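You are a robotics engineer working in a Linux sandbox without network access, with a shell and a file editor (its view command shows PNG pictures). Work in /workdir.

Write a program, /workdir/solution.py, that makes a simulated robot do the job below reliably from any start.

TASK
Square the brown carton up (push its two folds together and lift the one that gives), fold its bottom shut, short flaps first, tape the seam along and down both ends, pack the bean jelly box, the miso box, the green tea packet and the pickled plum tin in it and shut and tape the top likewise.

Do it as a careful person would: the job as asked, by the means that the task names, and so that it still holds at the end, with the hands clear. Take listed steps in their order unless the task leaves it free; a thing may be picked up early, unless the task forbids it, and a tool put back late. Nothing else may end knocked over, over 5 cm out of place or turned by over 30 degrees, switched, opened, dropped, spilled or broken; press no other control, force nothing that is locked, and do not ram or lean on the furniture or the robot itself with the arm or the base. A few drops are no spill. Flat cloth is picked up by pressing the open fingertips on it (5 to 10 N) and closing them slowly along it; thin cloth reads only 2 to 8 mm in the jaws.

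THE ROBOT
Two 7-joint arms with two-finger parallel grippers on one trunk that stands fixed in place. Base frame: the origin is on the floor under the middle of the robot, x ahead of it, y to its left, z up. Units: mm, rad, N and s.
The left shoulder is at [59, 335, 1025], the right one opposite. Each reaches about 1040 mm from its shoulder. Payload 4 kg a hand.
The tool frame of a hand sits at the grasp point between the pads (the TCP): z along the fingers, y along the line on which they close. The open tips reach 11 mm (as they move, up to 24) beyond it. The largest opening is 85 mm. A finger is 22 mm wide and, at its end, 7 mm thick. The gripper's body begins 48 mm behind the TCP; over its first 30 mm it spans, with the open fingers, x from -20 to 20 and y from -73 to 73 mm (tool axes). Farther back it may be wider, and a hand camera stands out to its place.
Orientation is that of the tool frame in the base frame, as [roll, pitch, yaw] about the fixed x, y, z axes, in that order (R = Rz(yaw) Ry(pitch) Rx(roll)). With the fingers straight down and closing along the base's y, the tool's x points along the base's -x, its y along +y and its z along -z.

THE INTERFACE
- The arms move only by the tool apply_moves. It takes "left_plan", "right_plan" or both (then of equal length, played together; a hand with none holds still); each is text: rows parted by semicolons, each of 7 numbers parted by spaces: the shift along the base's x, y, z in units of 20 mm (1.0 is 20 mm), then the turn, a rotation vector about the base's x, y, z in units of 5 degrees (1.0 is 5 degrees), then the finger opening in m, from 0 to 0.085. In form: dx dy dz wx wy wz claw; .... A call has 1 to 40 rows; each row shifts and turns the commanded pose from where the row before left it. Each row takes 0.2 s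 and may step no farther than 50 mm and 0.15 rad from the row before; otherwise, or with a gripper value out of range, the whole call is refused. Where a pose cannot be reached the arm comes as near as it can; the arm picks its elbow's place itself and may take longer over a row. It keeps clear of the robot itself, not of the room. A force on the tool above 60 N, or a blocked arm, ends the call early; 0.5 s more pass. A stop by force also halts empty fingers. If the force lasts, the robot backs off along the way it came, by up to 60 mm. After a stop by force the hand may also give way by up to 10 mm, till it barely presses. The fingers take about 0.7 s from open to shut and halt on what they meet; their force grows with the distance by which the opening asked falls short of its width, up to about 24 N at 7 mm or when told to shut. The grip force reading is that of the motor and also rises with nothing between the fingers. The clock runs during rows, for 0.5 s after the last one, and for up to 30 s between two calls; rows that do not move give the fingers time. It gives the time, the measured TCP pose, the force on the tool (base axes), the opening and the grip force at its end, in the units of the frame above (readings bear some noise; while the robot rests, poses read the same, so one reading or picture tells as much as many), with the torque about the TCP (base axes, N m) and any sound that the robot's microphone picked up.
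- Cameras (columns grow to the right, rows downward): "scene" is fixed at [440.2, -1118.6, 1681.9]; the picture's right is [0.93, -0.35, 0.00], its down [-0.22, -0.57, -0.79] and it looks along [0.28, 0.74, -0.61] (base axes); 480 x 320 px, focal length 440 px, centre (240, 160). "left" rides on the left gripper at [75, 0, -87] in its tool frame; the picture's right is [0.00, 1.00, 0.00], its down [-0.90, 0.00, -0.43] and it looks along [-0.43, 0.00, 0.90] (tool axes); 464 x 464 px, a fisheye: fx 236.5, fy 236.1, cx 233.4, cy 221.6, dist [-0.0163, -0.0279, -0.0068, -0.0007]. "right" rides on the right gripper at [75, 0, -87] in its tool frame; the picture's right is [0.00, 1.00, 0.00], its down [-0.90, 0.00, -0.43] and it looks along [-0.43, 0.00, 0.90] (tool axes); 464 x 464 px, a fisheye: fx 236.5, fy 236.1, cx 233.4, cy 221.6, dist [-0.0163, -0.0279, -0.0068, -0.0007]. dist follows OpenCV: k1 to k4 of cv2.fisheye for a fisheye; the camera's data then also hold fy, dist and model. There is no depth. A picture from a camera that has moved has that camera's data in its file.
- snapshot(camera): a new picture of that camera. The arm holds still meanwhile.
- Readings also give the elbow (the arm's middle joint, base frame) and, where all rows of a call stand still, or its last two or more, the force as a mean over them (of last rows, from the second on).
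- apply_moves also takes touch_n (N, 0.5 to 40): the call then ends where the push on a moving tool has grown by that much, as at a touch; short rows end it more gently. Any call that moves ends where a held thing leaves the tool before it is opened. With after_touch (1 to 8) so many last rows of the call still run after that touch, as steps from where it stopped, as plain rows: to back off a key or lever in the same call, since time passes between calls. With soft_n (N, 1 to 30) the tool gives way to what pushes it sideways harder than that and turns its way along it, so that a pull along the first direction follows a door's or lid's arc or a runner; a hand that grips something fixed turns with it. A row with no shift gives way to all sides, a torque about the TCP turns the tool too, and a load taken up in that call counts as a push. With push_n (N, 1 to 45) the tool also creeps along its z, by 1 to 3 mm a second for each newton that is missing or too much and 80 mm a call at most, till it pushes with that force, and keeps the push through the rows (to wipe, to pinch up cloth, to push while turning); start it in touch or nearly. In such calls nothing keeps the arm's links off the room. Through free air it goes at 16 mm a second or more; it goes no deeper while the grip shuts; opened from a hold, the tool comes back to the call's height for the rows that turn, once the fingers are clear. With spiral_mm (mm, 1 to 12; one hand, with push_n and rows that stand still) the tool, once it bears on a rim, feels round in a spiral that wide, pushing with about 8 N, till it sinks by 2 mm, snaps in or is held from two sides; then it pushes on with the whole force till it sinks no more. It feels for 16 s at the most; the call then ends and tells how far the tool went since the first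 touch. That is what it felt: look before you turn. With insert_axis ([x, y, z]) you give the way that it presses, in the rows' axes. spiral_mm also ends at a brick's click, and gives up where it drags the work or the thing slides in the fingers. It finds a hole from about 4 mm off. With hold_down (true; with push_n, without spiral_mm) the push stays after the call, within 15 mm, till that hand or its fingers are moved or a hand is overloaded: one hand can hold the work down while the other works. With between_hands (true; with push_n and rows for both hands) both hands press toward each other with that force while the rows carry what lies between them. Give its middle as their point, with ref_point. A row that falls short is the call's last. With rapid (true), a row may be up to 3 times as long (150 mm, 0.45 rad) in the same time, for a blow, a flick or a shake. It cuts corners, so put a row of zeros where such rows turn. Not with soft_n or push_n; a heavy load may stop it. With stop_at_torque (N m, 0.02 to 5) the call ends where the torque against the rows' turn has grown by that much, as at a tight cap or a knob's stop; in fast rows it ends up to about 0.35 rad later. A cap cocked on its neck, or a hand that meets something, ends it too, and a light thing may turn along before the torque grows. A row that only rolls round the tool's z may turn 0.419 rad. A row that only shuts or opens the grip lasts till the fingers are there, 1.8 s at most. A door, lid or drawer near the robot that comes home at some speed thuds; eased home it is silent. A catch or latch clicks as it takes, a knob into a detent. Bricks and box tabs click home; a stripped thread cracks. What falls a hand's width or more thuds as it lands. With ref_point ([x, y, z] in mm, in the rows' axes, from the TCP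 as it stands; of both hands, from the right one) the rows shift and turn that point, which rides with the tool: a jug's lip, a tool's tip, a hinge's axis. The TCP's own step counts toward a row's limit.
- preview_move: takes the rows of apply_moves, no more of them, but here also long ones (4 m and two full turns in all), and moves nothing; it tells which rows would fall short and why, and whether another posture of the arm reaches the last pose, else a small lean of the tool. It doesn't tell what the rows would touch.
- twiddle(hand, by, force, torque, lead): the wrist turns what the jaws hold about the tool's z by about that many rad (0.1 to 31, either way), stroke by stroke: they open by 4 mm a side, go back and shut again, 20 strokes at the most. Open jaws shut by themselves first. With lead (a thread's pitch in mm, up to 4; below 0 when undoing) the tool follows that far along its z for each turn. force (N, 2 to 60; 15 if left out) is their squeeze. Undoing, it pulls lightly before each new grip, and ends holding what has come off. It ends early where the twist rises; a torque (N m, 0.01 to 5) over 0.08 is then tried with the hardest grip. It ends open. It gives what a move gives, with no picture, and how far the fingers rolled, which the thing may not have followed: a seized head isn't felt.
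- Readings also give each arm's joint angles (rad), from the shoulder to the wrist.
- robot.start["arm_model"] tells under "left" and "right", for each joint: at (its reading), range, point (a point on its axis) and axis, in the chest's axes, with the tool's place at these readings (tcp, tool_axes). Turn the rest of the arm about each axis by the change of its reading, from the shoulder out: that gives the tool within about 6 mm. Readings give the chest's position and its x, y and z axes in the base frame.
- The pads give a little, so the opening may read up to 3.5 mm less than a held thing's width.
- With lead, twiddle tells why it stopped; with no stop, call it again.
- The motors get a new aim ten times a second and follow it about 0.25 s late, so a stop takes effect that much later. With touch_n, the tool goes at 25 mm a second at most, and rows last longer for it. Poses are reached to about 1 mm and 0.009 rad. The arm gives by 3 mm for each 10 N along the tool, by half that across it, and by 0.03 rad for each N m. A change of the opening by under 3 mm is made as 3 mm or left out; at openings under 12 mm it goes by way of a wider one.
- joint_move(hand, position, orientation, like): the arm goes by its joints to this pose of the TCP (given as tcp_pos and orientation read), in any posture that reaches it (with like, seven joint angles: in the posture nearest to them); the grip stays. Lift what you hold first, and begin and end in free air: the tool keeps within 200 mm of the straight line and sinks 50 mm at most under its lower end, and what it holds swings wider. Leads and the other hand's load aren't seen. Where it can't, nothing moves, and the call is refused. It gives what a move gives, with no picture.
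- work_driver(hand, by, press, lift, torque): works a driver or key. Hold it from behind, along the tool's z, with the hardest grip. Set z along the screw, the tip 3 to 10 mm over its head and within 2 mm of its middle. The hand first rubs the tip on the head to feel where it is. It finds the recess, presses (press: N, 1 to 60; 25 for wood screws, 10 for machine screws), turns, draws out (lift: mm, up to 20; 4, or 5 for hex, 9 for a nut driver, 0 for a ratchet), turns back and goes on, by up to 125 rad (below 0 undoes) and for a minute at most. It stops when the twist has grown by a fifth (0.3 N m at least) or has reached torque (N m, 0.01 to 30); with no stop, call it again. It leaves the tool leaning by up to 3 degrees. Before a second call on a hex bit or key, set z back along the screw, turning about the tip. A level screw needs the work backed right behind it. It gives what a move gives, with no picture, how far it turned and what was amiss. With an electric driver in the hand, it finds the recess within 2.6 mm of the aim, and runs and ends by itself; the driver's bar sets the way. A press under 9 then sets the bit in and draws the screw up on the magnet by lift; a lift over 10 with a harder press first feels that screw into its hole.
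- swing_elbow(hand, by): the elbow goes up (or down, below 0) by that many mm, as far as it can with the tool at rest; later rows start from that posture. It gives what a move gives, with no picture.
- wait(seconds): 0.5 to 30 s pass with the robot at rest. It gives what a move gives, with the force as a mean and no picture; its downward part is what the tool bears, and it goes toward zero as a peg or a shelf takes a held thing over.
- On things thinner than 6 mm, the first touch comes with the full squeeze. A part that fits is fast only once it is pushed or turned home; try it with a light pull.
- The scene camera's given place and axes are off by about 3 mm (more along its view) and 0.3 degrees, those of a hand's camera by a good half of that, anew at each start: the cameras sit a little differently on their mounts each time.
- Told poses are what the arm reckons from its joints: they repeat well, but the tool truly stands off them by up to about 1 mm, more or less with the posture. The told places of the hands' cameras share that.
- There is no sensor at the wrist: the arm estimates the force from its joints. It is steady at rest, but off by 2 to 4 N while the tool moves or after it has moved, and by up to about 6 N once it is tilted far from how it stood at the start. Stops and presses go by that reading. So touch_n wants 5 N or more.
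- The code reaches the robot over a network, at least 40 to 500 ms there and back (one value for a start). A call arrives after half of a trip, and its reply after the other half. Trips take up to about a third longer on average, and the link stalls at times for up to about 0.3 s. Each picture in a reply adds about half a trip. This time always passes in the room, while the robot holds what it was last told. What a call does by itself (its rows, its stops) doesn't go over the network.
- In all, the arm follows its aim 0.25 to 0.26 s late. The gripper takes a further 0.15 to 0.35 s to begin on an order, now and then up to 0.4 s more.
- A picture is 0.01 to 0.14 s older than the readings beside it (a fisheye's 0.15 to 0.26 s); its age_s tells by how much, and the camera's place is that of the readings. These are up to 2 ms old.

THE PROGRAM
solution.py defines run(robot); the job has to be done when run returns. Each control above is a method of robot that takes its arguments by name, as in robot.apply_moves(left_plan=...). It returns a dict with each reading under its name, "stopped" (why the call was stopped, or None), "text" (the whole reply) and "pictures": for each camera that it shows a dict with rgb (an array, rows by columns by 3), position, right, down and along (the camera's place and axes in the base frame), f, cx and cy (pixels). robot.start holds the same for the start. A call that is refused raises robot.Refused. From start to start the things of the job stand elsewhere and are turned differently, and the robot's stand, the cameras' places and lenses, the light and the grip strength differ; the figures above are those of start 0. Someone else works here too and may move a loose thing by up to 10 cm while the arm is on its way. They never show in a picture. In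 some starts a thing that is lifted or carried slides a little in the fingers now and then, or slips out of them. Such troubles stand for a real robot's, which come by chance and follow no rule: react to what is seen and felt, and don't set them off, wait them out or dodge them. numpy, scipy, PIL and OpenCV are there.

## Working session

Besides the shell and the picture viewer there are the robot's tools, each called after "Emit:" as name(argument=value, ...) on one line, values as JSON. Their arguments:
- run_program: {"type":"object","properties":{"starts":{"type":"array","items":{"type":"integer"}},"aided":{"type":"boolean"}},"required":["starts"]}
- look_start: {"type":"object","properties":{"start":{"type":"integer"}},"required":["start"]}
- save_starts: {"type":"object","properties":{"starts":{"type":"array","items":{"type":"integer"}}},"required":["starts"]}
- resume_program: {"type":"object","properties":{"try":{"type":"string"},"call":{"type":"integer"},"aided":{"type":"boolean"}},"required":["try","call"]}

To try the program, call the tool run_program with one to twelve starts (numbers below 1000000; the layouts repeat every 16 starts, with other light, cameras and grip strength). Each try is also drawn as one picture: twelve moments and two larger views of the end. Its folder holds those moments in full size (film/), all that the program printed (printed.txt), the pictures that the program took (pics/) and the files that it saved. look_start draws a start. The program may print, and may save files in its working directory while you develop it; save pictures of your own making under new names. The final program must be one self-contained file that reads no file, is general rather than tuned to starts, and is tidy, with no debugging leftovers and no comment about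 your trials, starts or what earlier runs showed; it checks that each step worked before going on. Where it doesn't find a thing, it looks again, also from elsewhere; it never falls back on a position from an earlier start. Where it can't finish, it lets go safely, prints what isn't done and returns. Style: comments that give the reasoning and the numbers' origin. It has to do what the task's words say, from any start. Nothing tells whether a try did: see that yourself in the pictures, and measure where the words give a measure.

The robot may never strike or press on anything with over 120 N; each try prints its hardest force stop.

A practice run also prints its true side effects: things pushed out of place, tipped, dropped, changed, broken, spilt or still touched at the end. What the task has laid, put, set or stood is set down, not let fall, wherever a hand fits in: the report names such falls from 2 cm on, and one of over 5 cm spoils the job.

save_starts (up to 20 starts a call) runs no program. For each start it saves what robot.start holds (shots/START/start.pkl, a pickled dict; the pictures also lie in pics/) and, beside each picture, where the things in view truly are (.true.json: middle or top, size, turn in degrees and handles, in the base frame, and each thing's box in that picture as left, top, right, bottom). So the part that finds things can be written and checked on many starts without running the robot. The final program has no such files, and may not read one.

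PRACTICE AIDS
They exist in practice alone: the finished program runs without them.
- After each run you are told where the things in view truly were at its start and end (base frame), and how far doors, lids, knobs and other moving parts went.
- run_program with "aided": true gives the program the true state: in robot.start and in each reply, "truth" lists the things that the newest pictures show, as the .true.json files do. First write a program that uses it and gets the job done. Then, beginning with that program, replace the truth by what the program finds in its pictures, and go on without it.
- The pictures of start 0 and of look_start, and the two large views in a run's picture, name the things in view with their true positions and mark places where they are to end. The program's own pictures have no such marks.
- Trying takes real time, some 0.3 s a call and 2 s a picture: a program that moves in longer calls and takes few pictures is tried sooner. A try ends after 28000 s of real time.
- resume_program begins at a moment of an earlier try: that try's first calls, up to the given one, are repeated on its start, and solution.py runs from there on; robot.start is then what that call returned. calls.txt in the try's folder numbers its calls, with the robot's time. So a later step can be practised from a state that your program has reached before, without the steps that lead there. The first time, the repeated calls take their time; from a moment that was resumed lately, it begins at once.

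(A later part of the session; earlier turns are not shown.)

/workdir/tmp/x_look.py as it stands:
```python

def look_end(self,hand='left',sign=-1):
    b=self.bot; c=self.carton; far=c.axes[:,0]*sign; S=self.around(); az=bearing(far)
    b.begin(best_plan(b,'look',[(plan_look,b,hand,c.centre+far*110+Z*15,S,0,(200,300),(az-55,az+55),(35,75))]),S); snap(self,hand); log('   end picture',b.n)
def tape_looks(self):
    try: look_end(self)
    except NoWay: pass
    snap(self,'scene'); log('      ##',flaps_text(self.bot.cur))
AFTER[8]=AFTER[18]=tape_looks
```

```bash
cd /workdir; cat src/10_geometry.py src/20_body.py
```

```text
"""Squares a flat carton, shuts and tapes its bottom, packs it, and shuts and tapes its top.

Every step looks (a model of the thing is fitted to the hands' pictures), plans (many ways
of holding the hands are tried against a model of the room and the robot), acts, and checks.
Lengths are in mm and angles in degrees, except for joint angles (rad).
"""
import contextlib
import copy
import itertools
import re

import cv2
import numpy as np
from scipy.spatial.distance import cdist
from scipy.spatial.transform import Rotation

X, Y, Z = np.eye(3)
NOTHING = np.zeros((0, 15))     # no blocks
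HANDS = ("left", "right")
OTHER = {"left": "right", "right": "left"}
SIDE = {"left": 1, "right": -1}


class Trouble(Exception):
    """A step could not be planned, was stopped, or did not have its effect."""


class NoWay(Trouble):
    """No pose or route was found for a step; nothing has been touched."""


class Slipped(Trouble):
    """A carried thing has left the fingers."""


# ---------------------------------------------------------------------------------------
# Geometry. All of it broadcasts, so that hundreds of candidates are handled at once.
# ---------------------------------------------------------------------------------------

def vec(*parts):
    return np.stack(np.broadcast_arrays(*parts), -1).astype(float)


def col(numbers):
    return np.asarray(numbers, float)[..., None]


def norm(v):
    return np.linalg.norm(v, axis=-1)


def unit(v):
    return v / col(norm(v))


def dot(a, b):
    return (a * b).sum(-1)


def cosd(angle):
    return np.cos(np.radians(angle))


def sind(angle):
    return np.sin(np.radians(angle))


def heading(angle):
    return vec(cosd(angle), sind(angle), 0)


def bearing(v):
    return np.degrees(np.arctan2(v[..., 1], v[..., 0]))


def wrap(angle, period=360):
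    return (angle + period / 2) % period - period / 2


def level(point, z=0.0):
    """The point at another height."""
    return vec(point[..., 0], point[..., 1], z)


def turn(axis, angle):
    """The matrix of a turn about a unit axis."""
    k = np.cross(np.eye(3), np.asarray(axis, float)[..., None, :])
    return np.eye(3) + col(col(sind(angle))) * k + col(col(1 - cosd(angle))) * (k @ k)


def apply(matrix, v):
    return (matrix @ col(v))[..., 0]


def flip(matrix):
    return np.swapaxes(matrix, -1, -2)


def frame(z, y):
    """Axes with this z, and y as near to the given one as can be."""
    z, y = np.broadcast_arrays(unit(z), y)
    y = unit(y - z * col(dot(y, z)))
    return np.stack([np.cross(y, z), y, z], -1)


def rotvec(matrix):
    return Rotation.from_matrix(matrix).as_rotvec()


def between(start, end, step, angle):
    """Poses (place, axes) from after start up to end, at most step mm and angle rad apart."""
    shift, spin = end[0] - start[0], rotvec(end[1] @ flip(start[1]))
    return max(1, int(np.ceil(max(norm(shift).max() / step, norm(spin).max() / angle) - 1e-6))), \
        lambda t: (start[0] + shift * t, Rotation.from_rotvec(spin * t).as_matrix() @ start[1])


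def solid(centre, axes, half):
    """A block as one row: centre, axes, half sizes."""
    return np.concatenate([centre, np.ravel(axes), half])[None]


def corners(solids):
    signs = np.array(list(itertools.product((-1, 1), repeat=3)))
    return solids[:, None, :3] + (signs * solids[:, None, 12:]) @ flip(solids[:, 3:12].reshape(-1, 3, 3))


def distance(points, solids, matters=np.inf):
    """How far each point is from the nearest block (below 0 inside one); beyond matters, at least that far."""
    flat = points.reshape(-1, 3).astype(np.float32).T
    axes = flip(solids[:, 3:12].reshape(-1, 3, 3)).astype(np.float32)
    middle, half = apply(axes, solids[:, :3]).astype(np.float32), solids[:, 12:].astype(np.float32)
    low, high = flat.min(1), flat.max(1)
    least = (np.abs(axes @ (high + low) / 2 - middle) - np.abs(axes) @ (high - low) / 2 - half).max(1)
    near = least <= max(matters, least.min())
    over = [np.abs(axes[near, i] @ flat - middle[near, i, None]) - half[near, i, None] for i in range(3)]
    outside = np.sqrt(sum(np.maximum(o, 0) ** 2 for o in over))
    inside = np.minimum(np.maximum(np.maximum(over[0], over[1]), over[2]), 0)
    return (outside + inside).min(0).reshape(points.shape[:-1])


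def distance_to_balls(points, balls):
    """How far each point is from the nearest ball (rows of x, y, z, radius)."""
    return (cdist(balls[:, :3], points.reshape(-1, 3)) - balls[:, 3:4]).min(0).reshape(points.shape[:-1])


# ---------------------------------------------------------------------------------------
# The robot's body, as balls: rows of x, y, z, radius, and the room that is wanted round it.
# ---------------------------------------------------------------------------------------

TIP_WIDTH, TIP_THICK = 22.0, 7.3
WRIST = 310.0               # from the wrist's centre to the TCP, by the arm model
REACH = (245.0, 728.0)      # from the shoulder to the wrist's centre, at the elbow's two limits


def tip_reach(gap):
    """How far the tips stand beyond the TCP: 11 mm when open, 23.5 when shut, on an arc."""
    return np.interp(gap, [0, 20, 40, 60, 85], [23.5, 23.3, 22, 18.5, 11])


# Tool frame. The camera's outer face (x = 96) and the box opposite (x = -52.5) were measured
# by touch, the rest in pictures of the hand.
HAND_BODY = np.array(
    [(0, y, -64, 19, 10) for y in (-18, 0, 18)]
    + [(0, 0, -102, 34, 14), (0, 0, -130, 38, 16), (0, 0, -165, 44, 20), (56, 0, -112, 17, 14)]
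    + [(x, y, z, 9, 10) for x, z in ((70, -90), (87, -91), (87, -107)) for y in (-12, 12)]
    + [(-42, y, z, 10.5, 10) for y in (-15, 15) for z in (-93, -110)]
    + [(x, y, -152, 24, 14) for x, y in ((58, -34), (58, 0), (58, 34), (28, -28), (28, 28))]
    + [(0, 0, z, 47, 25) for z in (-205, -250)], float)


def hand_balls(gap):
    """The hand at an opening. The tips' balls are mere points, as tips are meant to touch."""
    end, pad = tip_reach(gap), gap / 2 + TIP_THICK / 2
    crank = np.interp(gap, [0, 40, 60, 85], [39, 18, 8, -7])    # the linkage's first link, 32 mm long
    knuckle, knuckle_z = 30.6 + 31.7 * cosd(crank), -83.5 + 31.7 * sind(crank)
    joint, joint_z = gap / 2 + 25, end - 51
    finger = [(7.3, pad, end - 3.7, 0, 3.6), (7.3, pad, end - 15, 2, 3.6), (7.3, pad + 1, end - 28, 4, 3.6),
              (6, pad + 7, end - 40, 8, 5), (7, joint, joint_z, 7, 7),
              (7, (joint + knuckle) / 2, (joint_z + knuckle_z) / 2, 7, 8), (7, knuckle, knuckle_z, 7, 8)]
    both = [(sx * x, sy * y, z, r, room) for x, y, z, r, room in finger for sx in (-1, 1) for sy in (-1, 1)]
    return np.vstack([both, HAND_BODY])


# The links: (from joint, to joint, share of the way, radius, room). The elbow wants the most
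# room, since the robot picks its place itself and may differ a little from the plan.
LINKS = np.array([(1, 3, 0.4, 52, 25), (1, 3, 0.6, 48, 30), (1, 3, 0.8, 52, 40), (1, 3, 1.0, 64, 45),
                  (3, 5, 0.3, 50, 40), (3, 5, 0.55, 48, 35), (3, 5, 0.8, 48, 30), (3, 5, 1.0, 55, 30)])


class Arm:
    """One arm's kinematics, for many postures at once."""

    def __init__(self, start, hand):
        model = start["arm_model"][hand]
        chest = np.array(start["chest position"], float)
        axes = Rotation.from_matrix(np.array(start["chest axes"], float).T).as_matrix()
        self.at = np.array(model["at"])
        self.low, self.high = np.array(model["range"]).T
        self.points = np.array(model["point"]) @ axes.T + chest
        self.axes = unit(np.array(model["axis"]) @ axes.T)
        self.tcp = axes @ np.array(model["tcp"]) + chest
        self.tool = axes @ Rotation.from_matrix(np.array(model["tool_axes"]).T).as_matrix()
        self.shoulder = self.points[1]
        self.load = np.zeros((0, 5))    # what the hand holds, as balls in the tool frame

    def forward(self, q):
        """The TCP, the tool's axes, and a point on and the direction of each joint's axis."""
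        spins = turn(self.axes, np.degrees(q - self.at))
        spin, shift = np.tile(np.eye(3), (len(q), 1, 1)), np.zeros((len(q), 3))
        points, axes = np.empty((2, len(q), 7, 3))
        for i in range(7):
            points[:, i], axes[:, i] = spin @ self.points[i] + shift, spin @ self.axes[i]
            spin = spin @ spins[:, i]
            shift = points[:, i] - spin @ self.points[i]
        return spin @ self.tcp + shift, spin @ self.tool, points, axes

    def track(self, q, place, tool, rounds, damping=1e-4):
        """Goes to a pose with the least joint motion, as the robot does in its rows.

        Gives the postures, what is left of the error (mm; a rad counts as 300), and the joints' places.
        """
        for left in range(rounds, -1, -1):
            now, axes, points, joint_axes = self.forward(q)
            spin = tool @ flip(axes)
            skew = (spin - flip(spin))[:, [2, 0, 1], [1, 2, 0]] / 2
            angle = np.arctan2(norm(skew), (np.trace(spin, axis1=1, axis2=2) - 1) / 2)
            error = np.hstack([(place - now) / 1000, 0.3 * skew * col(angle / (norm(skew) + 1e-9))])
            if not left:
                return q, norm(error) * 1000, points
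            jac = np.concatenate([np.cross(joint_axes, now[:, None] - points) / 1000, joint_axes * 0.3], 2)
            step = apply(jac, np.linalg.solve(flip(jac) @ jac + damping * np.eye(6), col(error))[..., 0])
            q = q + step * np.minimum(1, 0.6 / (np.abs(step).max(1, keepdims=True) + 1e-9))

    def stretch(self, place, tool):
        """How well a pose lies within reach: 1 is comfortable, 0 is at the limit."""
        span = norm(place - WRIST * tool[..., 2] - self.shoulder)
        return np.minimum((REACH[1] - span) / 30, (span - REACH[0]) / 40)

    def ease(self, q, through=False):
        """The same for the joints' limits and the straight postures, which the robot doesn't like to pass."""
        limits = np.delete(np.minimum(q - self.low, self.high - q), 3, 1) / (0.4, 0.3, 0.4, 0.4, 0.2, 0.5)
        return np.min([limits.min(1), np.abs(q[:, 5]) / 0.3 + through, q[:, 1] / 0.15, q[:, 3] / 0.15], 0)

    @staticmethod
    def elbow_rise(points):
        """How far the elbow stands above the line from shoulder to wrist. joint_move shuns less than 35 mm."""
        line, upper = unit(points[:, 5] - points[:, 1]), points[:, 3] - points[:, 1]
        return upper[:, 2] - line[:, 2] * dot(upper, line)

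    def hand(self, gap):
        return np.vstack([hand_balls(gap), self.load])

    @staticmethod
    def links(points):
        a, b = LINKS[:, :2].astype(int).T
        return points[:, a] + (points[:, b] - points[:, a]) * LINKS[:, 2:3]

    def body(self, q, gap):
        """The centres of all balls for each posture (links first), and their radius and room."""
        place, tool, points, _ = self.forward(q)
        hand = self.hand(gap)
        centres = np.concatenate([self.links(points), place[:, None] + hand[:, :3] @ flip(tool)], 1)
        return centres, np.vstack([LINKS[:, 3:], hand[:, 3:]])

    def balls(self, q, gap):
        """One posture, as rows of x, y, z, radius."""
        centres, sizes = self.body(q[None], gap)
        return np.hstack([centres[0], sizes[:, :1]])


def aim(azimuth, lean, roll=0):
    """Tool axes for a hand that leans from upright toward an azimuth.

    With no roll the fingers close along a level line and the camera is on the upper side.
    """
    upright = np.column_stack([-X, Y, -Z])
    return turn(Z, azimuth) @ turn(Y, lean) @ upright @ turn(Z, roll)


def touch(point, tool, gap, toward, finger=0):
    """The pose in which the tips, going toward a direction, first meet something at a point.

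    finger is +1 or -1 for the one finger on that side of the tool's y, or 0 for both.
    Within 5 degrees of flat, the middle of an edge counts instead of its corner.
    """
    lead = np.clip(12 * apply(flip(tool), toward), -1, 1)
    middle = finger * (gap + TIP_THICK) / 2
    half = np.where(finger == 0, gap / 2 + TIP_THICK, TIP_THICK / 2)
    corner = vec(lead[..., 0] * TIP_WIDTH / 2, middle + lead[..., 1] * half, tip_reach(gap))
    return Pose(point - apply(tool, corner), tool, gap)


class Pose:
    """A hand's place, axes and opening.

    press is added to the place only when the move is made: the arm is springy (about
    0.75 mm for each N), so aiming past a surface sets the force on it.
    """

    def __init__(self, place, tool, gap, press=np.zeros(3)):
        self.place, self.tool, self.gap, self.press = place, tool, gap, press

    def __add__(self, shift):
        return Pose(self.place + shift, self.tool, self.gap, self.press)

    def __sub__(self, shift):
        return self + -shift

    def pressing(self, press):
        return Pose(self.place, self.tool, self.gap, press)

    def opened(self, gap):
        return Pose(self.place, self.tool, gap, self.press)

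    def back(self, length):
        """Drawn back along the fingers."""
        return self - self.tool[..., 2] * length

    def carried(self, spin, start, end):
        """Moved with a thing that turns by spin while its point start goes to end."""
        return Pose(end + apply(spin, self.place - start), spin @ self.tool, self.gap, apply(spin, self.press))
```

```bash
cd /workdir; timeout 500 python3 dev/mock.py 0 2>&1 | tail -5; cat tmp/v5.txt; python3 dev/build.py --extra tmp/x_look.py
```

```text
 0 spot [ 611. -116.  740.] -42.0  | == END call 241 t=754 {'rip': 0, 'snap': 0, 'thud': 0} (112s)
```

Emit:
run_program(starts=[102,110,101], aided=true)

```text
start 102: the program ran to its end; ended at 1097 s after 401 calls; force stops 0; side effects: none; picture: runs/055_start102/film.png
truly, at the start (base frame, mm): bean jelly box middle [728.0, 142.0, 758.0], turned -92.0 degrees; brown carton inside top [625.0, -87.0, 818.0], turned -100.0 degrees; miso box middle [651.0, 184.0, 764.0], turned -92.0 degrees; green tea packet middle [569.0, 187.0, 762.0], turned -92.0 degrees; pickled plum tin middle [604.0, 90.0, 765.0], turned -92.0 degrees; brown carton back bottom flap middle [555.0, -227.0, 751.0], turned to 0.0 degrees (shut 90.0, open 0.0); brown carton front bottom flap middle [581.0, -79.0, 742.0], turned to 0.0 degrees (shut 90.0, open 0.0); brown carton back wall middle [642.0, -243.0, 751.0], turned to 178.0 degrees (shut 90.0, open 0.0); brown carton left bottom flap middle [592.0, -46.0, 748.0], turned to 0.0 degrees (shut 90.0, open 0.0); green tray middle [646.0, 144.0, 747.0], turned -92.0 degrees; brown carton left wall middle [675.0, -61.0, 748.0], turned to 2.0 degrees (shut 90.0, open 0.0); brown carton back top flap middle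 [730.0, -258.0, 751.0], turned to 0.0 degrees (shut 90.0, open 0.0); brown carton front top flap middle [756.0, -111.0, 742.0], turned to 0.0 degrees (shut 90.0, open 0.0); brown carton left top flap middle [759.0, -76.0, 748.0], turned to 0.0 degrees (shut 90.0, open 0.0); red tape gun middle [688.0, -453.0, 769.0], turned -4.0 degrees
truly, at the end (base frame, mm): brown carton middle [558.0, -195.0, 792.0], turned 134.0 degrees; brown carton right top flap middle [561.0, -87.0, 839.0], turned to 89.9 degrees (shut 90.0, open 0.0); brown carton right wall middle [535.0, -60.0, 792.0], turned to 88.7 degrees (shut 90.0, open 0.0); red tape gun middle [683.0, -449.0, 769.0], turned -4.0 degrees; brown carton back top flap middle [639.0, -113.0, 843.0], turned to 90.3 degrees (shut 90.0, open 0.0); brown carton front top flap middle [585.0, -168.0, 843.0], turned to 90.2 degrees (shut 90.0, open 0.0); brown carton back wall middle [666.0, -86.0, 792.0], turned to 91.3 degrees (shut 90.0, open 0.0); brown carton left top flap middle [662.0, -194.0, 839.0], turned to 89.9 degrees (shut 90.0, open 0.0); green tray middle [646.0, 144.0, 747.0], turned -92.0 degrees; brown carton left wall middle [689.0, -221.0, 792.0], turned to 88.7 degrees (shut 90.0, open 0.0); yellow t-shirt middle [885.0, -708.0, 772.0], its own corners (two of the hem, then the upper outer ends) [[879.0, -629.0, 741.0], [888.0, -702.0, 741.0], [786.0, -757.0, 741.0], [961.0, -654.0, 741.0]], the middle of its top edge [861.0, -792.0, 745.0], 20% lying open
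truly, parts that move: brown carton back bottom flap turns from 90 (shut) to 0 (open) degrees: 0 at the start, 0 to 90.5 on the way, 90 at the end; brown carton front bottom flap turns from 90 (shut) to 0 (open) degrees: 0 at the start, 0 to 90.4 on the way, 90 at the end; brown carton back wall turns from 90 (shut) to 0 (open) degrees: 178 at the start, 45 to 178 on the way, 91.3 at the end; brown carton left bottom flap turns from 90 (shut) to 0 (open) degrees: 0 at the start, 0 to 117.8 on the way, 89.7 at the end; brown carton left wall turns from 90 (shut) to 0 (open) degrees: 2 at the start, 2 to 135 on the way, 88.7 at the end; brown carton back top flap turns from 90 (shut) to 0 (open) degrees: 0 at the start, 0 to 90.3 on the way, 90.3 at the end; brown carton front top flap turns from 90 (shut) to 0 (open) degrees: 0 at the start, -0.2 to 90.3 on the way, 90.2 at the end; brown carton left top flap turns from 90 (shut) to 0 (open) degrees: 0 at the start, 0 to 102.9 on the way, 89.9 at the end

start 110: the program ran to its end; ended at 1034 s after 383 calls; force stops 0; side effects: none; picture: runs/055_start110/film.png
truly, at the start (base frame, mm): bean jelly box middle [737.0, 141.0, 758.0], turned -94.0 degrees; brown carton inside top [639.0, -112.0, 818.0], turned -93.0 degrees; miso box middle [662.0, 186.0, 764.0], turned -94.0 degrees; green tea packet middle [580.0, 191.0, 762.0], turned -94.0 degrees; pickled plum tin middle [612.0, 93.0, 765.0], turned -94.0 degrees; brown carton back bottom flap middle [588.0, -260.0, 751.0], turned to 0.0 degrees (shut 90.0, open 0.0); green tray middle [655.0, 146.0, 747.0], turned -94.0 degrees; brown carton front bottom flap middle [595.0, -110.0, 742.0], turned to 0.0 degrees (shut 90.0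, open 0.0); brown carton back wall middle [677.0, -264.0, 751.0], turned to 178.0 degrees (shut 90.0, open 0.0); brown carton left bottom flap middle [601.0, -75.0, 748.0], turned to 0.0 degrees (shut 90.0, open 0.0); brown carton left wall middle [686.0, -79.0, 748.0], turned to 2.0 degrees (shut 90.0, open 0.0); brown carton back top flap middle [765.0, -268.0, 751.0], turned to 0.0 degrees (shut 90.0, open 0.0); red tape gun middle [717.0, -435.0, 769.0], turned -3.0 degrees; brown carton front top flap middle [773.0, -119.0, 742.0], turned to 0.0 degrees (shut 90.0, open 0.0); brown carton left top flap middle [771.0, -83.0, 748.0], turned to 0.0 degrees (shut 90.0, open 0.0)
truly, at the end (base frame, mm): brown carton middle [565.0, -196.0, 792.0], turned 133.0 degrees; brown carton right top flap middle [569.0, -87.0, 839.0], turned to 90.0 degrees (shut 90.0, open 0.0); brown carton right wall middle [542.0, -60.0, 792.0], turned to 87.6 degrees (shut 90.0, open 0.0); red tape gun middle [711.0, -443.0, 769.0], turned -2.0 degrees; brown carton back top flap middle [644.0, -112.0, 843.0], turned to 90.3 degrees (shut 90.0, open 0.0); brown carton front top flap middle [593.0, -170.0, 843.0], turned to 90.2 degrees (shut 90.0, open 0.0); brown carton back wall middle [672.0, -86.0, 792.0], turned to 92.4 degrees (shut 90.0, open 0.0); green tray middle [655.0, 146.0, 747.0], turned -94.0 degrees; brown carton left wall middle [695.0, -222.0, 792.0], turned to 87.6 degrees (shut 90.0, open 0.0); brown carton left top flap middle [668.0, -196.0, 839.0], turned to 90.0 degrees (shut 90.0, open 0.0); yellow t-shirt middle [886.0, -708.0, 772.0], its own corners (two of the hem, then the upper outer ends) [[879.0, -629.0, 741.0], [888.0, -701.0, 741.0], [786.0, -757.0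, 741.0], [961.0, -653.0, 741.0]], the middle of its top edge [861.0, -792.0, 745.0], 20% lying open
truly, parts that move: brown carton back bottom flap turns from 90 (shut) to 0 (open) degrees: 0 at the start, 0 to 90.5 on the way, 90 at the end; brown carton front bottom flap turns from 90 (shut) to 0 (open) degrees: 0 at the start, 0 to 90.4 on the way, 90 at the end; brown carton back wall turns from 90 (shut) to 0 (open) degrees: 178 at the start, 45 to 178 on the way, 92.4 at the end; brown carton left bottom flap turns from 90 (shut) to 0 (open) degrees: 0 at the start, 0 to 117.4 on the way, 89.7 at the end; brown carton left wall turns from 90 (shut) to 0 (open) degrees: 2 at the start, 2 to 135 on the way, 87.6 at the end; brown carton back top flap turns from 90 (shut) to 0 (open) degrees: 0 at the start, -0.2 to 90.4 on the way, 90.3 at the end; brown carton front top flap turns from 90 (shut) to 0 (open) degrees: 0 at the start, 0 to 90.3 on the way, 90.2 at the end; brown carton left top flap turns from 90 (shut) to 0 (open) degrees: 0 at the start, 0 to 102 on the way, 90 at the end

start 101: the program ran to its end; ended at 1149 s after 401 calls; force stops 2, the hardest at 70 N; side effects: none; picture: runs/055_start101/film.png
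truly, at the start (base frame, mm): bean jelly box middle [723.0, 153.0, 758.0], turned -91.0 degrees; brown carton inside top [642.0, -87.0, 818.0], turned -82.0 degrees; miso box middle [646.0, 194.0, 764.0], turned -91.0 degrees; green tea packet middle [564.0, 195.0, 762.0], turned -91.0 degrees; pickled plum tin middle [601.0, 98.0, 765.0], turned -91.0 degrees; brown carton back bottom flap middle [619.0, -241.0, 751.0], turned to 0.0 degrees (shut 90.0, open 0.0); brown carton front bottom flap middle [598.0, -93.0, 742.0], turned to 0.0 degrees (shut 90.0, open 0.0); brown carton left bottom flap middle [597.0, -57.0, 748.0], turned to 0.0 degrees (shut 90.0, open 0.0); brown carton back wall middle [707.0, -229.0, 751.0], turned to 178.0 degrees (shut 90.0, open 0.0); brown carton left wall middle [681.0, -46.0, 748.0], turned to 2.0 degrees (shut 90.0, open 0.0); green tray middle [641.0, 154.0, 747.0], turned -91.0 degrees; brown carton back top flap middle [795.0, -217.0, 751.0], turned to 0.0 degrees (shut 90.0, open 0.0); brown carton front top flap middle [774.0, -68.0, 742.0], turned to 0.0 degrees (shut 90.0, open 0.0); brown carton left top flap middle [765.0, -34.0, 748.0], turned to 0.0 degrees (shut 90.0, open 0.0); red tape gun middle [723.0, -473.0, 769.0], turned -13.0 degrees
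truly, at the end (base frame, mm): brown carton middle [558.0, -185.0, 792.0], turned 134.0 degrees; red tape gun middle [720.0, -476.0, 769.0], turned -13.0 degrees; brown carton right top flap middle [560.0, -75.0, 839.0], turned to 90.0 degrees (shut 90.0, open 0.0); brown carton right wall middle [533.0, -49.0, 792.0], turned to 87.6 degrees (shut 90.0, open 0.0); brown carton back top flap middle [636.0, -100.0, 843.0], turned to 90.3 degrees (shut 90.0, open 0.0); brown carton front top flap middle [585.0, -158.0, 843.0], turned to 90.2 degrees (shut 90.0, open 0.0); brown carton back wall middle [664.0, -73.0, 792.0], turned to 92.4 degrees (shut 90.0, open 0.0); green tray middle [641.0, 154.0, 747.0], turned -91.0 degrees; brown carton left wall middle [689.0, -209.0, 792.0], turned to 87.6 degrees (shut 90.0, open 0.0); brown carton left top flap middle [661.0, -183.0, 839.0], turned to 90.0 degrees (shut 90.0, open 0.0); yellow t-shirt middle [885.0, -708.0, 772.0], its own corners (two of the hem, then the upper outer ends) [[879.0, -629.0, 741.0], [888.0, -702.0, 741.0], [786.0, -757.0, 741.0], [961.0, -654.0, 741.0]], the middle of its top edge [861.0, -792.0, 745.0], 20% lying open
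truly, parts that move: brown carton back bottom flap turns from 90 (shut) to 0 (open) degrees: 0 at the start, 0 to 90.5 on the way, 90 at the end; brown carton front bottom flap turns from 90 (shut) to 0 (open) degrees: 0 at the start, -0.7 to 90.3 on the way, 90 at the end; brown carton left bottom flap turns from 90 (shut) to 0 (open) degrees: 0 at the start, 0 to 116.8 on the way, 89.7 at the end; brown carton back wall turns from 90 (shut) to 0 (open) degrees: 178 at the start, 45 to 178 on the way, 92.4 at the end; brown carton left wall turns from 90 (shut) to 0 (open) degrees: 2 at the start, 2 to 135 on the way, 87.6 at the end; brown carton back top flap turns from 90 (shut) to 0 (open) degrees: 0 at the start, 0 to 90.4 on the way, 90.3 at the end; brown carton front top flap turns from 90 (shut) to 0 (open) degrees: 0 at the start, 0 to 90.3 on the way, 90.2 at the end; brown carton left top flap turns from 90 (shut) to 0 (open) degrees: 0 at the start, 0 to 102.1 on the way, 90 at the end
```

```bash
cd /workdir; cat tmp/v5.txt | tail -30; cut -c1-190 runs/055_start101/log.txt | awk '!/^ plan/ || /why/' | head -230
```

```text
carton 174 found 167 rms [1.72 1.65 0.51 0.69] right [  0.45   0.5    0.62  33.32  64.28 128.72   5.93  11.42  36.91] wrong [  0.34   0.5    0.6   32.29  74.32 105.37   9.11  38.29  58.88] accepts wrong 30
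    MISS (12, 50, 'stand the ') [ 35. -30.   2.   5.] 0.40 28 2  | right 0.64 63 11
    MISS (3, 46, 'stand the ') [ 37. -27.   2.   5.] 0.34 19 1  | right 0.64 57 7
    MISS (9, 79, 'put it in ') [ 58. -66.   0.   1.] 0.34 51 19  | right 0.61 152 46
    MISS (103, 43, 'stand the ') [ 29.   1. -17.   6.] 0.35 32 14  | right 0.67 51 20
    MISS (104, 50, 'stand the ') [ 44. -54.   1.   4.] 0.30 13 1  | right 0.67 68 11
    MISS (104, 57, 'stand the ') [-14. -22. -18.  -4.] 0.46 45 17 ACCEPTED | right 0.73 59 9
    MISS (105, 43, 'stand the ') [-15. -10.   9.  -9.] 0.46 46 20 ACCEPTED | right 0.72 61 32
tape gun 27 found 25 rms [2.07 2.32 0.74 0.  ] right [ 0.46  0.54  0.7  65.57 70.77 85.37 10.43 11.47 13.63] wrong [ 0.51  0.66  0.72 53.15 83.83 94.19  0.81  6.4   6.9 ] accepts wrong 0
    MISS (13, 6, 'survey') [-7.  2. -9.  0.] 0.42 56 3  | right 0.57 86 14
    MISS (100, 4, 'survey') [ 11.  32. -49.   0.] 0.60 83 1  | right 0.68 80 13
tray 24 found 24 rms [2.47 2.24 0.46 0.  ] right [ 0.47  0.53  0.64 18.18 24.77 30.34 11.41 11.96 14.1 ] wrong [ 0.4   0.46  0.49 11.28 17.2  18.1   6.57  8.3   9.9 ] accepts wrong 3
bean jelly box 26 found 26 rms [2.17 1.9  0.57 0.  ] right [ 0.46  0.51  0.67 29.99 31.95 40.73 10.94 11.49 15.3 ] wrong [ 0.39  0.52  0.57 12.14 21.31 26.21  5.23  6.88  7.69] accepts wrong 7
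miso box 26 found 25 rms [1.8  1.71 0.54 0.  ] right [ 0.58  0.61  0.79 28.6  31.91 35.33 11.4  12.22 15.45] wrong [ 0.38  0.57  0.6  10.43 21.89 26.4   4.89  8.76  9.12] accepts wrong 8
    MISS (107, 6, 'survey') [26. 51.  0.  0.] 0.14 -7 2  | right 0.58 32 11
green tea packet 26 found 26 rms [1.95 2.   0.67 0.  ] right [ 0.52  0.53  0.77 20.29 22.38 29.59  9.    9.87 12.17] wrong [ 0.37  0.5   0.61  8.77 20.46 25.8   4.55 10.11 11.22] accepts wrong 5
pickled plum tin 26 found 26 rms [1.67 2.   0.   0.  ] right [ 0.54  0.58  0.79 28.42 30.11 33.32  1.4   3.1  21.4 ] wrong [ 0.12  0.21  0.24 -8.93 -3.14 -0.95  1.47  2.68  3.76] accepts wrong 0
== 0 find the things  call 0  t=0
room [490. 490. 740.] 0.0 {'left': array([0.1, 0.1], dtype=float32), 'right': array([0. , 0.1], dtype=float32)}
== 1 choose where to work  call 4  t=6
   spot [ 610. -130.  740.] -45.0
== 2 square the carton  call 4  t=6
 PLAN FAIL square the carton ['-0.91>-0.91>-0.85', '-0.91>-0.64>-0.62>-0.62', '-0.75>-0.68>-0.66>-0.66']
      why: -0.86 l raise19 [ -7 -55 -63] s33 ; 0.69 r raise17 [-7 21  7] s20
      why: -0.64 l low5 [-7  3  8] s29 ; 0.21 l ease raise19[-0.1  1.3 -0.7  1.1 -0.1  0.8  2.9] ; 0.57 r raise17 [-7 21  7] s20
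      why: -0.66 l raise19 [ -7  25 -27] s29 ; -0.57 l ease raise19[ 0.   1.2 -0.3  1.1 -0.6  1.   3.3] ; 0.51 l reach start0
   10    38 hover     R e[0 0 0] F[ 0 -1  1] g80 
   13    42 down      R e[ 0  0 -1] F[-2 -1  1] g80 
   14    48 push      R e[0 0 0] F[-1  0  1] g80 
   see_carton carton call 17 moved 13mm 3deg err [ 0 -2 -1] 0deg skew 2.0/2.0 0.69/83/29.6
      why: 0.48 l raise24 [ -7  55 -63] s14
   26   102 hover     L e[0 0 0] F[-3  1 -2] g0 R e[0 0 0] F[0 0 1] g36 
      unconvincing tape gun call 28 0.78/15/0.4 (no truth)
   29   111 down      L e[0 1 0] F[-1  1 -1] g0 R e[0 0 0] F[0 0 1] g36 
   30   112 low       L e[0 0 0] F[-2  2  0] g0 R e[0 0 0] F[0 0 1] g36 
   31   115 squeeze   L e[ 4 12  0] F[ 0 15  0] g0 R e[  0 -10   0] F[ -1 -13   1] g39 
   32   121 crack     L e[4 8 1] F[-1 12  1] g0 R e[-1 -7  1] F[ -1 -10   3] g38 
   33   129 raise     L e[0 0 1] F[-3  3 -3] g0 R e[ 2  2 13] F[-1 -1 20] g42 
   34   132 let go    L e[-1  0  0] F[-2  0 -2] g0 R e[ 2  2 13] F[ 0  0 20] g42 
   36   137 beyond    L e[0 0 0] F[-2  0 -2] g0 R e[ 2 -5 10] F[-4 -7 17] g38 stopped in row 12 (right hand): the held thing left the tool
   39   158 back      L e[0 0 0] F[-1  0 -2] g0 R e[0 0 3] F[-2  3  6] g37 stopped in row 4 (right hand): the held thing left the tool
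   see_carton carton call 42 moved 7mm 2deg err [ 2 -1 -1] 1deg skew 91.6/91.7 0.72/135/43.8
== 3 stand the carton bottom up  call 42  t=161
      unconvincing tape gun call 47 0.00/0/0.0 (no truth)
      unconvincing tray call 47 0.76/11/1.4 err [1 1 0] 1deg tilt 0
   49   183 take      L e[3 6 0] F[-4  9  0] g61 R e[ 0 -6  0] F[-2 -7 -2] g0 
   50   190 turn      L e[ 1  5 -1] F[-7  8 -2] g61 R e[ 1 -8 -1] F[ 2 -8 -2] g0 
   51   193 set       L e[1 0 1] F[-2 -4 -2] g60 R e[-1  0  0] F[-2  2 -1] g0 
== 4 put it in place  call 54  t=195
   64   222 drag+set  R e[0 0 0] F[ 0 -1  1] g4 
   REFUSED joint_move it found no way there; nothing moved left [0.14, 0.44, -0.66, 1.64, 0.98, 0.58, -1.78] [0.32, 0.51, -0.7, 1.75, 1.67, 0.31, -1.5]
   73   244           L e[8 7 2] F[6 9 0] g28 
   REFUSED joint_move it found no way there; nothing moved left [0.35, 0.49, -0.63, 1.75, 1.66, 0.26, -1.52] [0.33, 0.52, -0.7, 1.75, 1.68, 0.32, -1.5]
   75   246           L e[5 5 3] F[4 8 3] g26 
   REFUSED joint_move it found no way there; nothing moved right [0.14, 0.47, -0.35, 1.2, 0.26, 1.45, 1.89] [0.25, 0.56, -0.33, 1.06, 0.36, 1.5, 1.82]
   77   248           R e[-4 -8  2] F[-18 -22   4] g26 
   jm right off by 0.46 [0.19, 0.49, -0.35, 1.17, 0.33, 1.39, 1.9] [0.66, 0.75, -0.08, 0.54, 0.58, 1.72, 1.66] [0.47, 0.51, -0.18, 1.0, 0.55, 1.52, 1.8] stopped (left hand): the force on the
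FAILED 4 put it in place call 78 Trouble('an arm was stopped on its way: stopped (left hand): the force on the tool passed its limit at 70 N (the readings are from after the stop) (hand on t
PRINT As I went to put it in place: an arm was stopped on its way: stopped (left hand): the force on the tool passed its limit at 70 N (the readings are from after the stop) (hand on the oth
   79   252           R e[ 2 15  3] F[22 11 -7] g26 
   80   256           L e[  49 -174 -100] F[1 2 0] g26 stopped in row 14 (right hand): the arm was blocked (hand on the other arm)
== 4 put it in place  call 80  t=256 AGAIN
   REFUSED joint_move it found no way there; nothing moved left [0.29, 0.51, -0.69, 1.69, 1.35, 0.42, -1.42] [0.24, 0.57, -0.75, 1.74, 1.4, 0.42, -1.43]
   83   262           L e[-3 -1  8] F[-3  3 12] g26 
   jm right off by 0.20 [0.26, 0.48, -0.28, 1.1, 0.35, 1.41, 1.96] [0.28, 0.38, -0.49, 0.88, 0.43, 1.57, 1.93] [0.25, 0.43, -0.41, 1.08, 0.51, 1.44, 1.91] stopped (left hand): the force on t
FAILED 4 put it in place call 86 Trouble('an arm was stopped on its way: stopped (left hand): the force on the tool passed its limit at 64 N (the readings are from after the stop) (hand on t
PRINT As I went to put it in place: an arm was stopped on its way: stopped (left hand): the force on the tool passed its limit at 64 N (the readings are from after the stop) (hand on the oth
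   87   269           L e[ 0 -1  4] F[-4  1 -4] g26 
== 4 put it in place  call 87  t=269 AGAIN
   REFUSED joint_move it found no way there; nothing moved left [0.18, 0.57, -0.89, 1.7, 1.48, 0.52, -1.45] [0.24, 0.56, -0.84, 1.76, 1.71, 0.4, -1.49]
   89   274           L e[-1 -1  4] F[-4 -1  0] g26 
   94   284 near      L e[ 0 -1  4] F[-3  0 -3] g26 R e[ 0  0 -1] F[-1  0  1] g26 
   95   285           L e[0 0 4] F[-3  0 -3] g4 R e[0 0 0] F[0 0 1] g4 
   96   288 drag+set  L e[ 0 -1  4] F[-5 -2 -4] g4 R e[1 0 0] F[-1 -1  2] g4 
   97   289           L e[ 0 -1  5] F[-4 -2 -3] g26 R e[1 0 0] F[-1  0  2] g26 
   98   291 leave     L e[0 0 4] F[-4 -2 -4] g26 R e[0 0 0] F[-1 -1  1] g26 
== 5 shut the bottom  call 100  t=291
  112   325 fold      R e[0 0 1] F[0 0 4] g0 
   see_flaps carton call 116 moved 0mm 0deg err [0 0 0] 1deg skew 88.5/90.0 0.60/211/74.2
  122   355 fold      R e[0 0 1] F[0 0 4] g0 
   !!see_flaps carton call 126 moved 5mm 2deg err [-3  4  0] 0deg skew 88.5/92.6 flaps [[0, 0, 0, 0], [0, 70, 0, 64]]/[[1, 0, 0, 0], [-1, 69, 0, 70]] 0.53/139/61.5
  136   398 catch+spa R e[0 1 1] F[0 0 4] g85 
  142   418 bend+fold L e[-1 -2 10] F[-5  0 12] g0 
  143   421 withdraw  R e[-1  0  0] F[0 0 0] g85 
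  144   425 turn      L e[ 3 -1  8] F[1 0 7] g0 
  150   439 bend+fold R e[ 2  1 12] F[-2  0 18] g0 
  151   443 spread+ho L e[ 2  0 13] F[-4  2 17] g65 
== 6 take the tape gun  call 154  t=446
  159   460 hover     R e[ 0  0 -1] F[-2 -1  1] g51 
  161   465 on        R e[0 0 0] F[0 0 2] g51 
  163   470 up        R e[ 0 -1  0] F[-1 -1 -2] g22 
   grip call 164 place [-51.9 -18.   -0.6] slant 49 stayed False centre err [ 0.  0. -1.]
== 7 tape the bottom  call 164  t=470
   REFUSED joint_move it found no way there; nothing moved right [-1.3, 0.7, -0.85, 1.68, -1.6, 0.05, -0.28] [-1.49, 0.68, -0.86, 1.68, -2.29, -0.12, -0.3]
   grip call 172 place [-50.9 -18.   -1.5] slant 50 stayed True centre err [-0.  0. -0.]
  174   514 stick+on  R e[-1  0  4] F[-1 -1  5] g22 L e[ 1 -1 13] F[-4  1 17] g64 heard: rip, rip, rip, ripheard: rip, rip, rip
  175   516 make way  R e[-1  0  4] F[-2 -1  6] g22 L e[ 1  0 -1] F[-4 -1 -2] g0 
  176   518 brace     R e[-1  0  4] F[-1 -1  5] g22 L e[ 1  0 13] F[-7  3 17] g0 
  178   528 along+off R e[-2  2  1] F[-6  2 -3] g22 L e[ 1 -1 13] F[-5  2 17] g0 heard: rip, rip, rip, rip
  179   532 cut       R e[-2  2  0] F[-5  3 -5] g22 L e[ 1 -1 13] F[-5  2 17] g0 heard: snap
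  180   535 leave     R e[0 0 1] F[-2  1 -3] g22 L e[ 1 -1 13] F[-5  2 17] g0 
  181   538 let go    R e[0 0 1] F[-3  1 -3] g22 L e[ 0  0 -1] F[-3  1 -3] g0 
== 8 put the tape gun back  call 181  t=538
   grip call 182 place [-53.8 -18.   -1.5] slant 51 stayed False centre err [ 1.  2. -1.]
   grip call 189 place [-54.2 -18.    4.9] slant 52 stayed True centre err [ 2.  1. -5.]
   end picture 196
      ## lebofl=90 lewa=87.7 babofl=90.3 frbofl=90.2 ribofl=90
== 9 turn the carton over  call 197  t=571
  208   598 take      R e[-3 -3  0] F[-7 -5  4] g60 L e[6 6 0] F[ 2  4 -2] g0 
  209   605 turn      R e[-2 -2 -1] F[-8 -3 -2] g61 L e[6 7 0] F[ 2  4 -2] g0 
  210   608 set       R e[0 0 0] F[-3  3 -2] g60 L e[0 1 0] F[-5  0 -2] g0 
   see_carton carton call 213 moved 4mm 0deg err [0 2 1] 2deg skew 91.3/92.3 0.56/111/33.0
   REFUSED joint_move it found no way there; nothing moved right [-0.7, 0.58, -0.38, 1.76, 2.21, -1.2, -1.9] [-0.56, 0.94, -0.24, 1.76, 1.59, -1.56, -1.77]
   see_carton carton call 224 moved 2mm 0deg err [2 2 2] 2deg skew 91.7/92.3 0.77/66/11.8
  226   644 take      R e[-2 -3 -1] F[-7 -5  2] g60 L e[5 6 1] F[ 1  5 -3] g0 
  227   651 turn      R e[-2 -3 -1] F[-8 -4 -1] g60 L e[5 7 1] F[ 3  5 -4] g0 
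  228   654 set       R e[1 0 0] F[-1  3 -2] g60 L e[-1  1  0] F[-5  0 -2] g0 
      unconvincing tray call 231 0.84/10/2.2 err [7 0 0] 0deg tilt 0
      unconvincing bean jelly box call 231 0.00/0/0.0 err [4 2 0] 0deg tilt 0
      unconvincing pickled plum tin call 231 0.00/0/0.0 err [32  2  0] -0deg tilt 0
   see_carton carton call 231 moved 7mm 3deg err [1 6 1] 1deg skew 91.3/92.3 0.00/0/0.0
== 10 put it in place  call 231  t=656
== 11 pack the bean jelly box  call 231  t=656
      unconvincing bean jelly box call 235 0.00/0/0.0 err [ 12 -36   0] 44deg tilt 0
   see_carton carton call 235 moved 7mm 2deg err [-1 -2  1] 0deg skew 87.8/87.7 0.66/13/5.2
  241   686 hover     L e[0 0 0] F[-2  0 -1] g57 
  245   694 lift      L e[0 0 0] F[-1  0 -4] g38 
  246   701 carry     L e[ 0  0 -1] F[-3  1 -2] g38 
  247   705 in        L e[-1  0  0] F[ 0  1 -2] g38 
  248   707 down      L e[0 0 3] F[-3  3  3] g38 
  249   710           L e[0 0 3] F[-2  2  0] g48 
== 12 pack the miso box  call 250  t=713
  258   733 hover     L e[ 0 -1  0] F[ 0  1 -1] g71 
  262   741 lift      L e[0 0 0] F[-2  3 -3] g52 
  263   748 carry     L e[ 0 -1  1] F[ 0  1 -2] g52 
  264   752 in        L e[ 0  0 -1] F[ 0  0 -2] g52 
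  265   754 down      L e[0 0 2] F[-1  0  1] g52 
== 13 pack the green tea packet  call 267  t=760
  276   782 hover     L e[ 0  0 -1] F[-1 -1  0] g66 
  280   790 lift      L e[0 0 0] F[-1  0 -2] g47 
  281   797 carry     L e[ 0 -1  0] F[-2  3 -1] g47 
  282   800 in        L e[ 0 -1  0] F[ 0  2 -3] g47 
  283   802 down      L e[ 0 -1  3] F[-1  1  1] g47 
== 14 pack the pickled plum tin  call 285  t=807
  293   826 hover     L e[0 0 0] F[-3  1  1] g71 
  297   834 lift      L e[ 0 -1  0] F[-2  0 -4] g52 
  298   840 carry     L e[ 0 -1 -1] F[-4  0 -2] g52 
  299   844 in        L e[0 0 0] F[-2  0 -1] g52 
  300   846 down      L e[ 0 -1  3] F[-3  2  3] g52 
  301   848           L e[ 1 -1  3] F[-2  1  0] g62 
== 15 shut the top  call 302  t=851
  310   874 fold      R e[0 0 1] F[1 1 4] g0 
   see_flaps carton call 314 moved 0mm 0deg err [ 1 -2  1] 0deg skew 88.1/87.7 0.57/156/79.7
  319   905 fold      R e[0 0 1] F[0 2 3] g0 
   see_flaps carton call 323 moved 1mm 1deg err [2 0 1] 1deg skew 88.1/87.7 0.62/161/41.4
  330   942 catch+spa R e[0 0 2] F[1 0 6] g85 
      why: 0.69 r bend3 [ 7 46  7] s22 ; 0.87 r ease hold37[-0.4  0.5 -0.9  1.7 -2.7 -0.9  0.2]
  336   972 bend+fold L e[-2 -2  9] F[-5 -2 12] g0 
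  337   975 withdraw  R e[-1  1  0] F[0 0 2] g85 
  338   978 turn      L e[ 4 -1  6] F[ 0 -1  5] g0 
  345   996 bend+fold R e[ 1  2 10] F[-2  1 17] g0 
  346   999 spread+ho L e[ 0  0 11] F[-2  4 15] g64 
== 16 take the tape gun  call 349  t=1003
  356  1023 hover     R e[0 0 1] F[ 0 -1  2] g50 
  358  1028 on        R e[0 0 0] F[-2 -1  1] g50 
  360  1033 up        R e[-1 -1  0] F[-1  0 -2] g22 
   grip call 361 place [-52.4 -18.    0.7] slant 49 stayed False centre err [ 0.  0. -2.]
== 17 tape the top  call 361  t=1033
   REFUSED joint_move it found no way there; nothing moved right [-0.99, 0.58, -1.23, 1.45, -0.61, -1.17, 1.91] [-0.86, 0.88, -1.24, 1.35, 0.18, -1.25, 2.29]
   grip call 373 place [-51.5 -18.   -2. ] slant 49 stayed True centre err [-0.  1.  0.]
  375  1083 stick+on  R e[0 1 3] F[-2 -1  3] g22 L e[ 0  0 12] F[-2  3 15] g64 heard: rip, rip, rip, ripheard: rip, rip, rip
  376  1086 make way  R e[0 1 3] F[-2  0  4] g22 L e[-1  0 -1] F[-2  0 -3] g0 
  377  1088 brace     R e[0 1 3] F[-2 -1  3] g22 L e[ 0  0 12] F[-6  4 16] g0 
  379  1098 along+off R e[-3  4  0] F[-6  3 -3] g22 L e[ 0  0 12] F[-6  4 16] g0 heard: rip, rip, rip, rip, ripheard: rip
  380  1102 cut       R e[-3  4 -1] F[-5  3 -4] g22 L e[ 0  0 12] F[-5  4 16] g0 heard: snap
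  381  1106 leave     R e[1 1 0] F[-2  1 -4] g22 L e[ 0  0 12] F[-5  4 16] g0 
  382  1108 let go    R e[1 1 0] F[-2  1 -4] g22 L e[-1  0 -1] F[-3 -1 -2] g0 
== 18 put the tape gun back  call 382  t=1108
   grip call 383 place [-53.  -18.   -1.5] slant 51 stayed False centre err [ 0.  2. -0.]
   REFUSED joint_move it found no way there; nothing moved right [-0.11, 0.53, -1.02, 2.08, 1.57, 0.32, 0.52] [-0.38, 0.55, -1.06, 2.14, 1.6, 0.12, -0.35]
   REFUSED joint_move it found no way there; nothing moved right [-0.37, 0.54, -1.04, 2.14, 1.55, 0.11, -0.3] [-0.65, 0.56, -1.08, 2.2, 1.61, -0.09, -1.21]
   grip call 393 place [-53.5 -18.    3.4] slant 51 stayed True centre err [ 2.  1. -5.]
   end picture 400
      ## ritofl=90 batofl=90.3 frtofl=90.2 lewa=87.6 letofl=90
== 19 slide the tape gun home  call 401  t=1148
PRINT The carton is packed, and taped shut at both ends.
== END call 401 t=1148 {'rip': 24, 'snap': 2, 'thud': 0}
```

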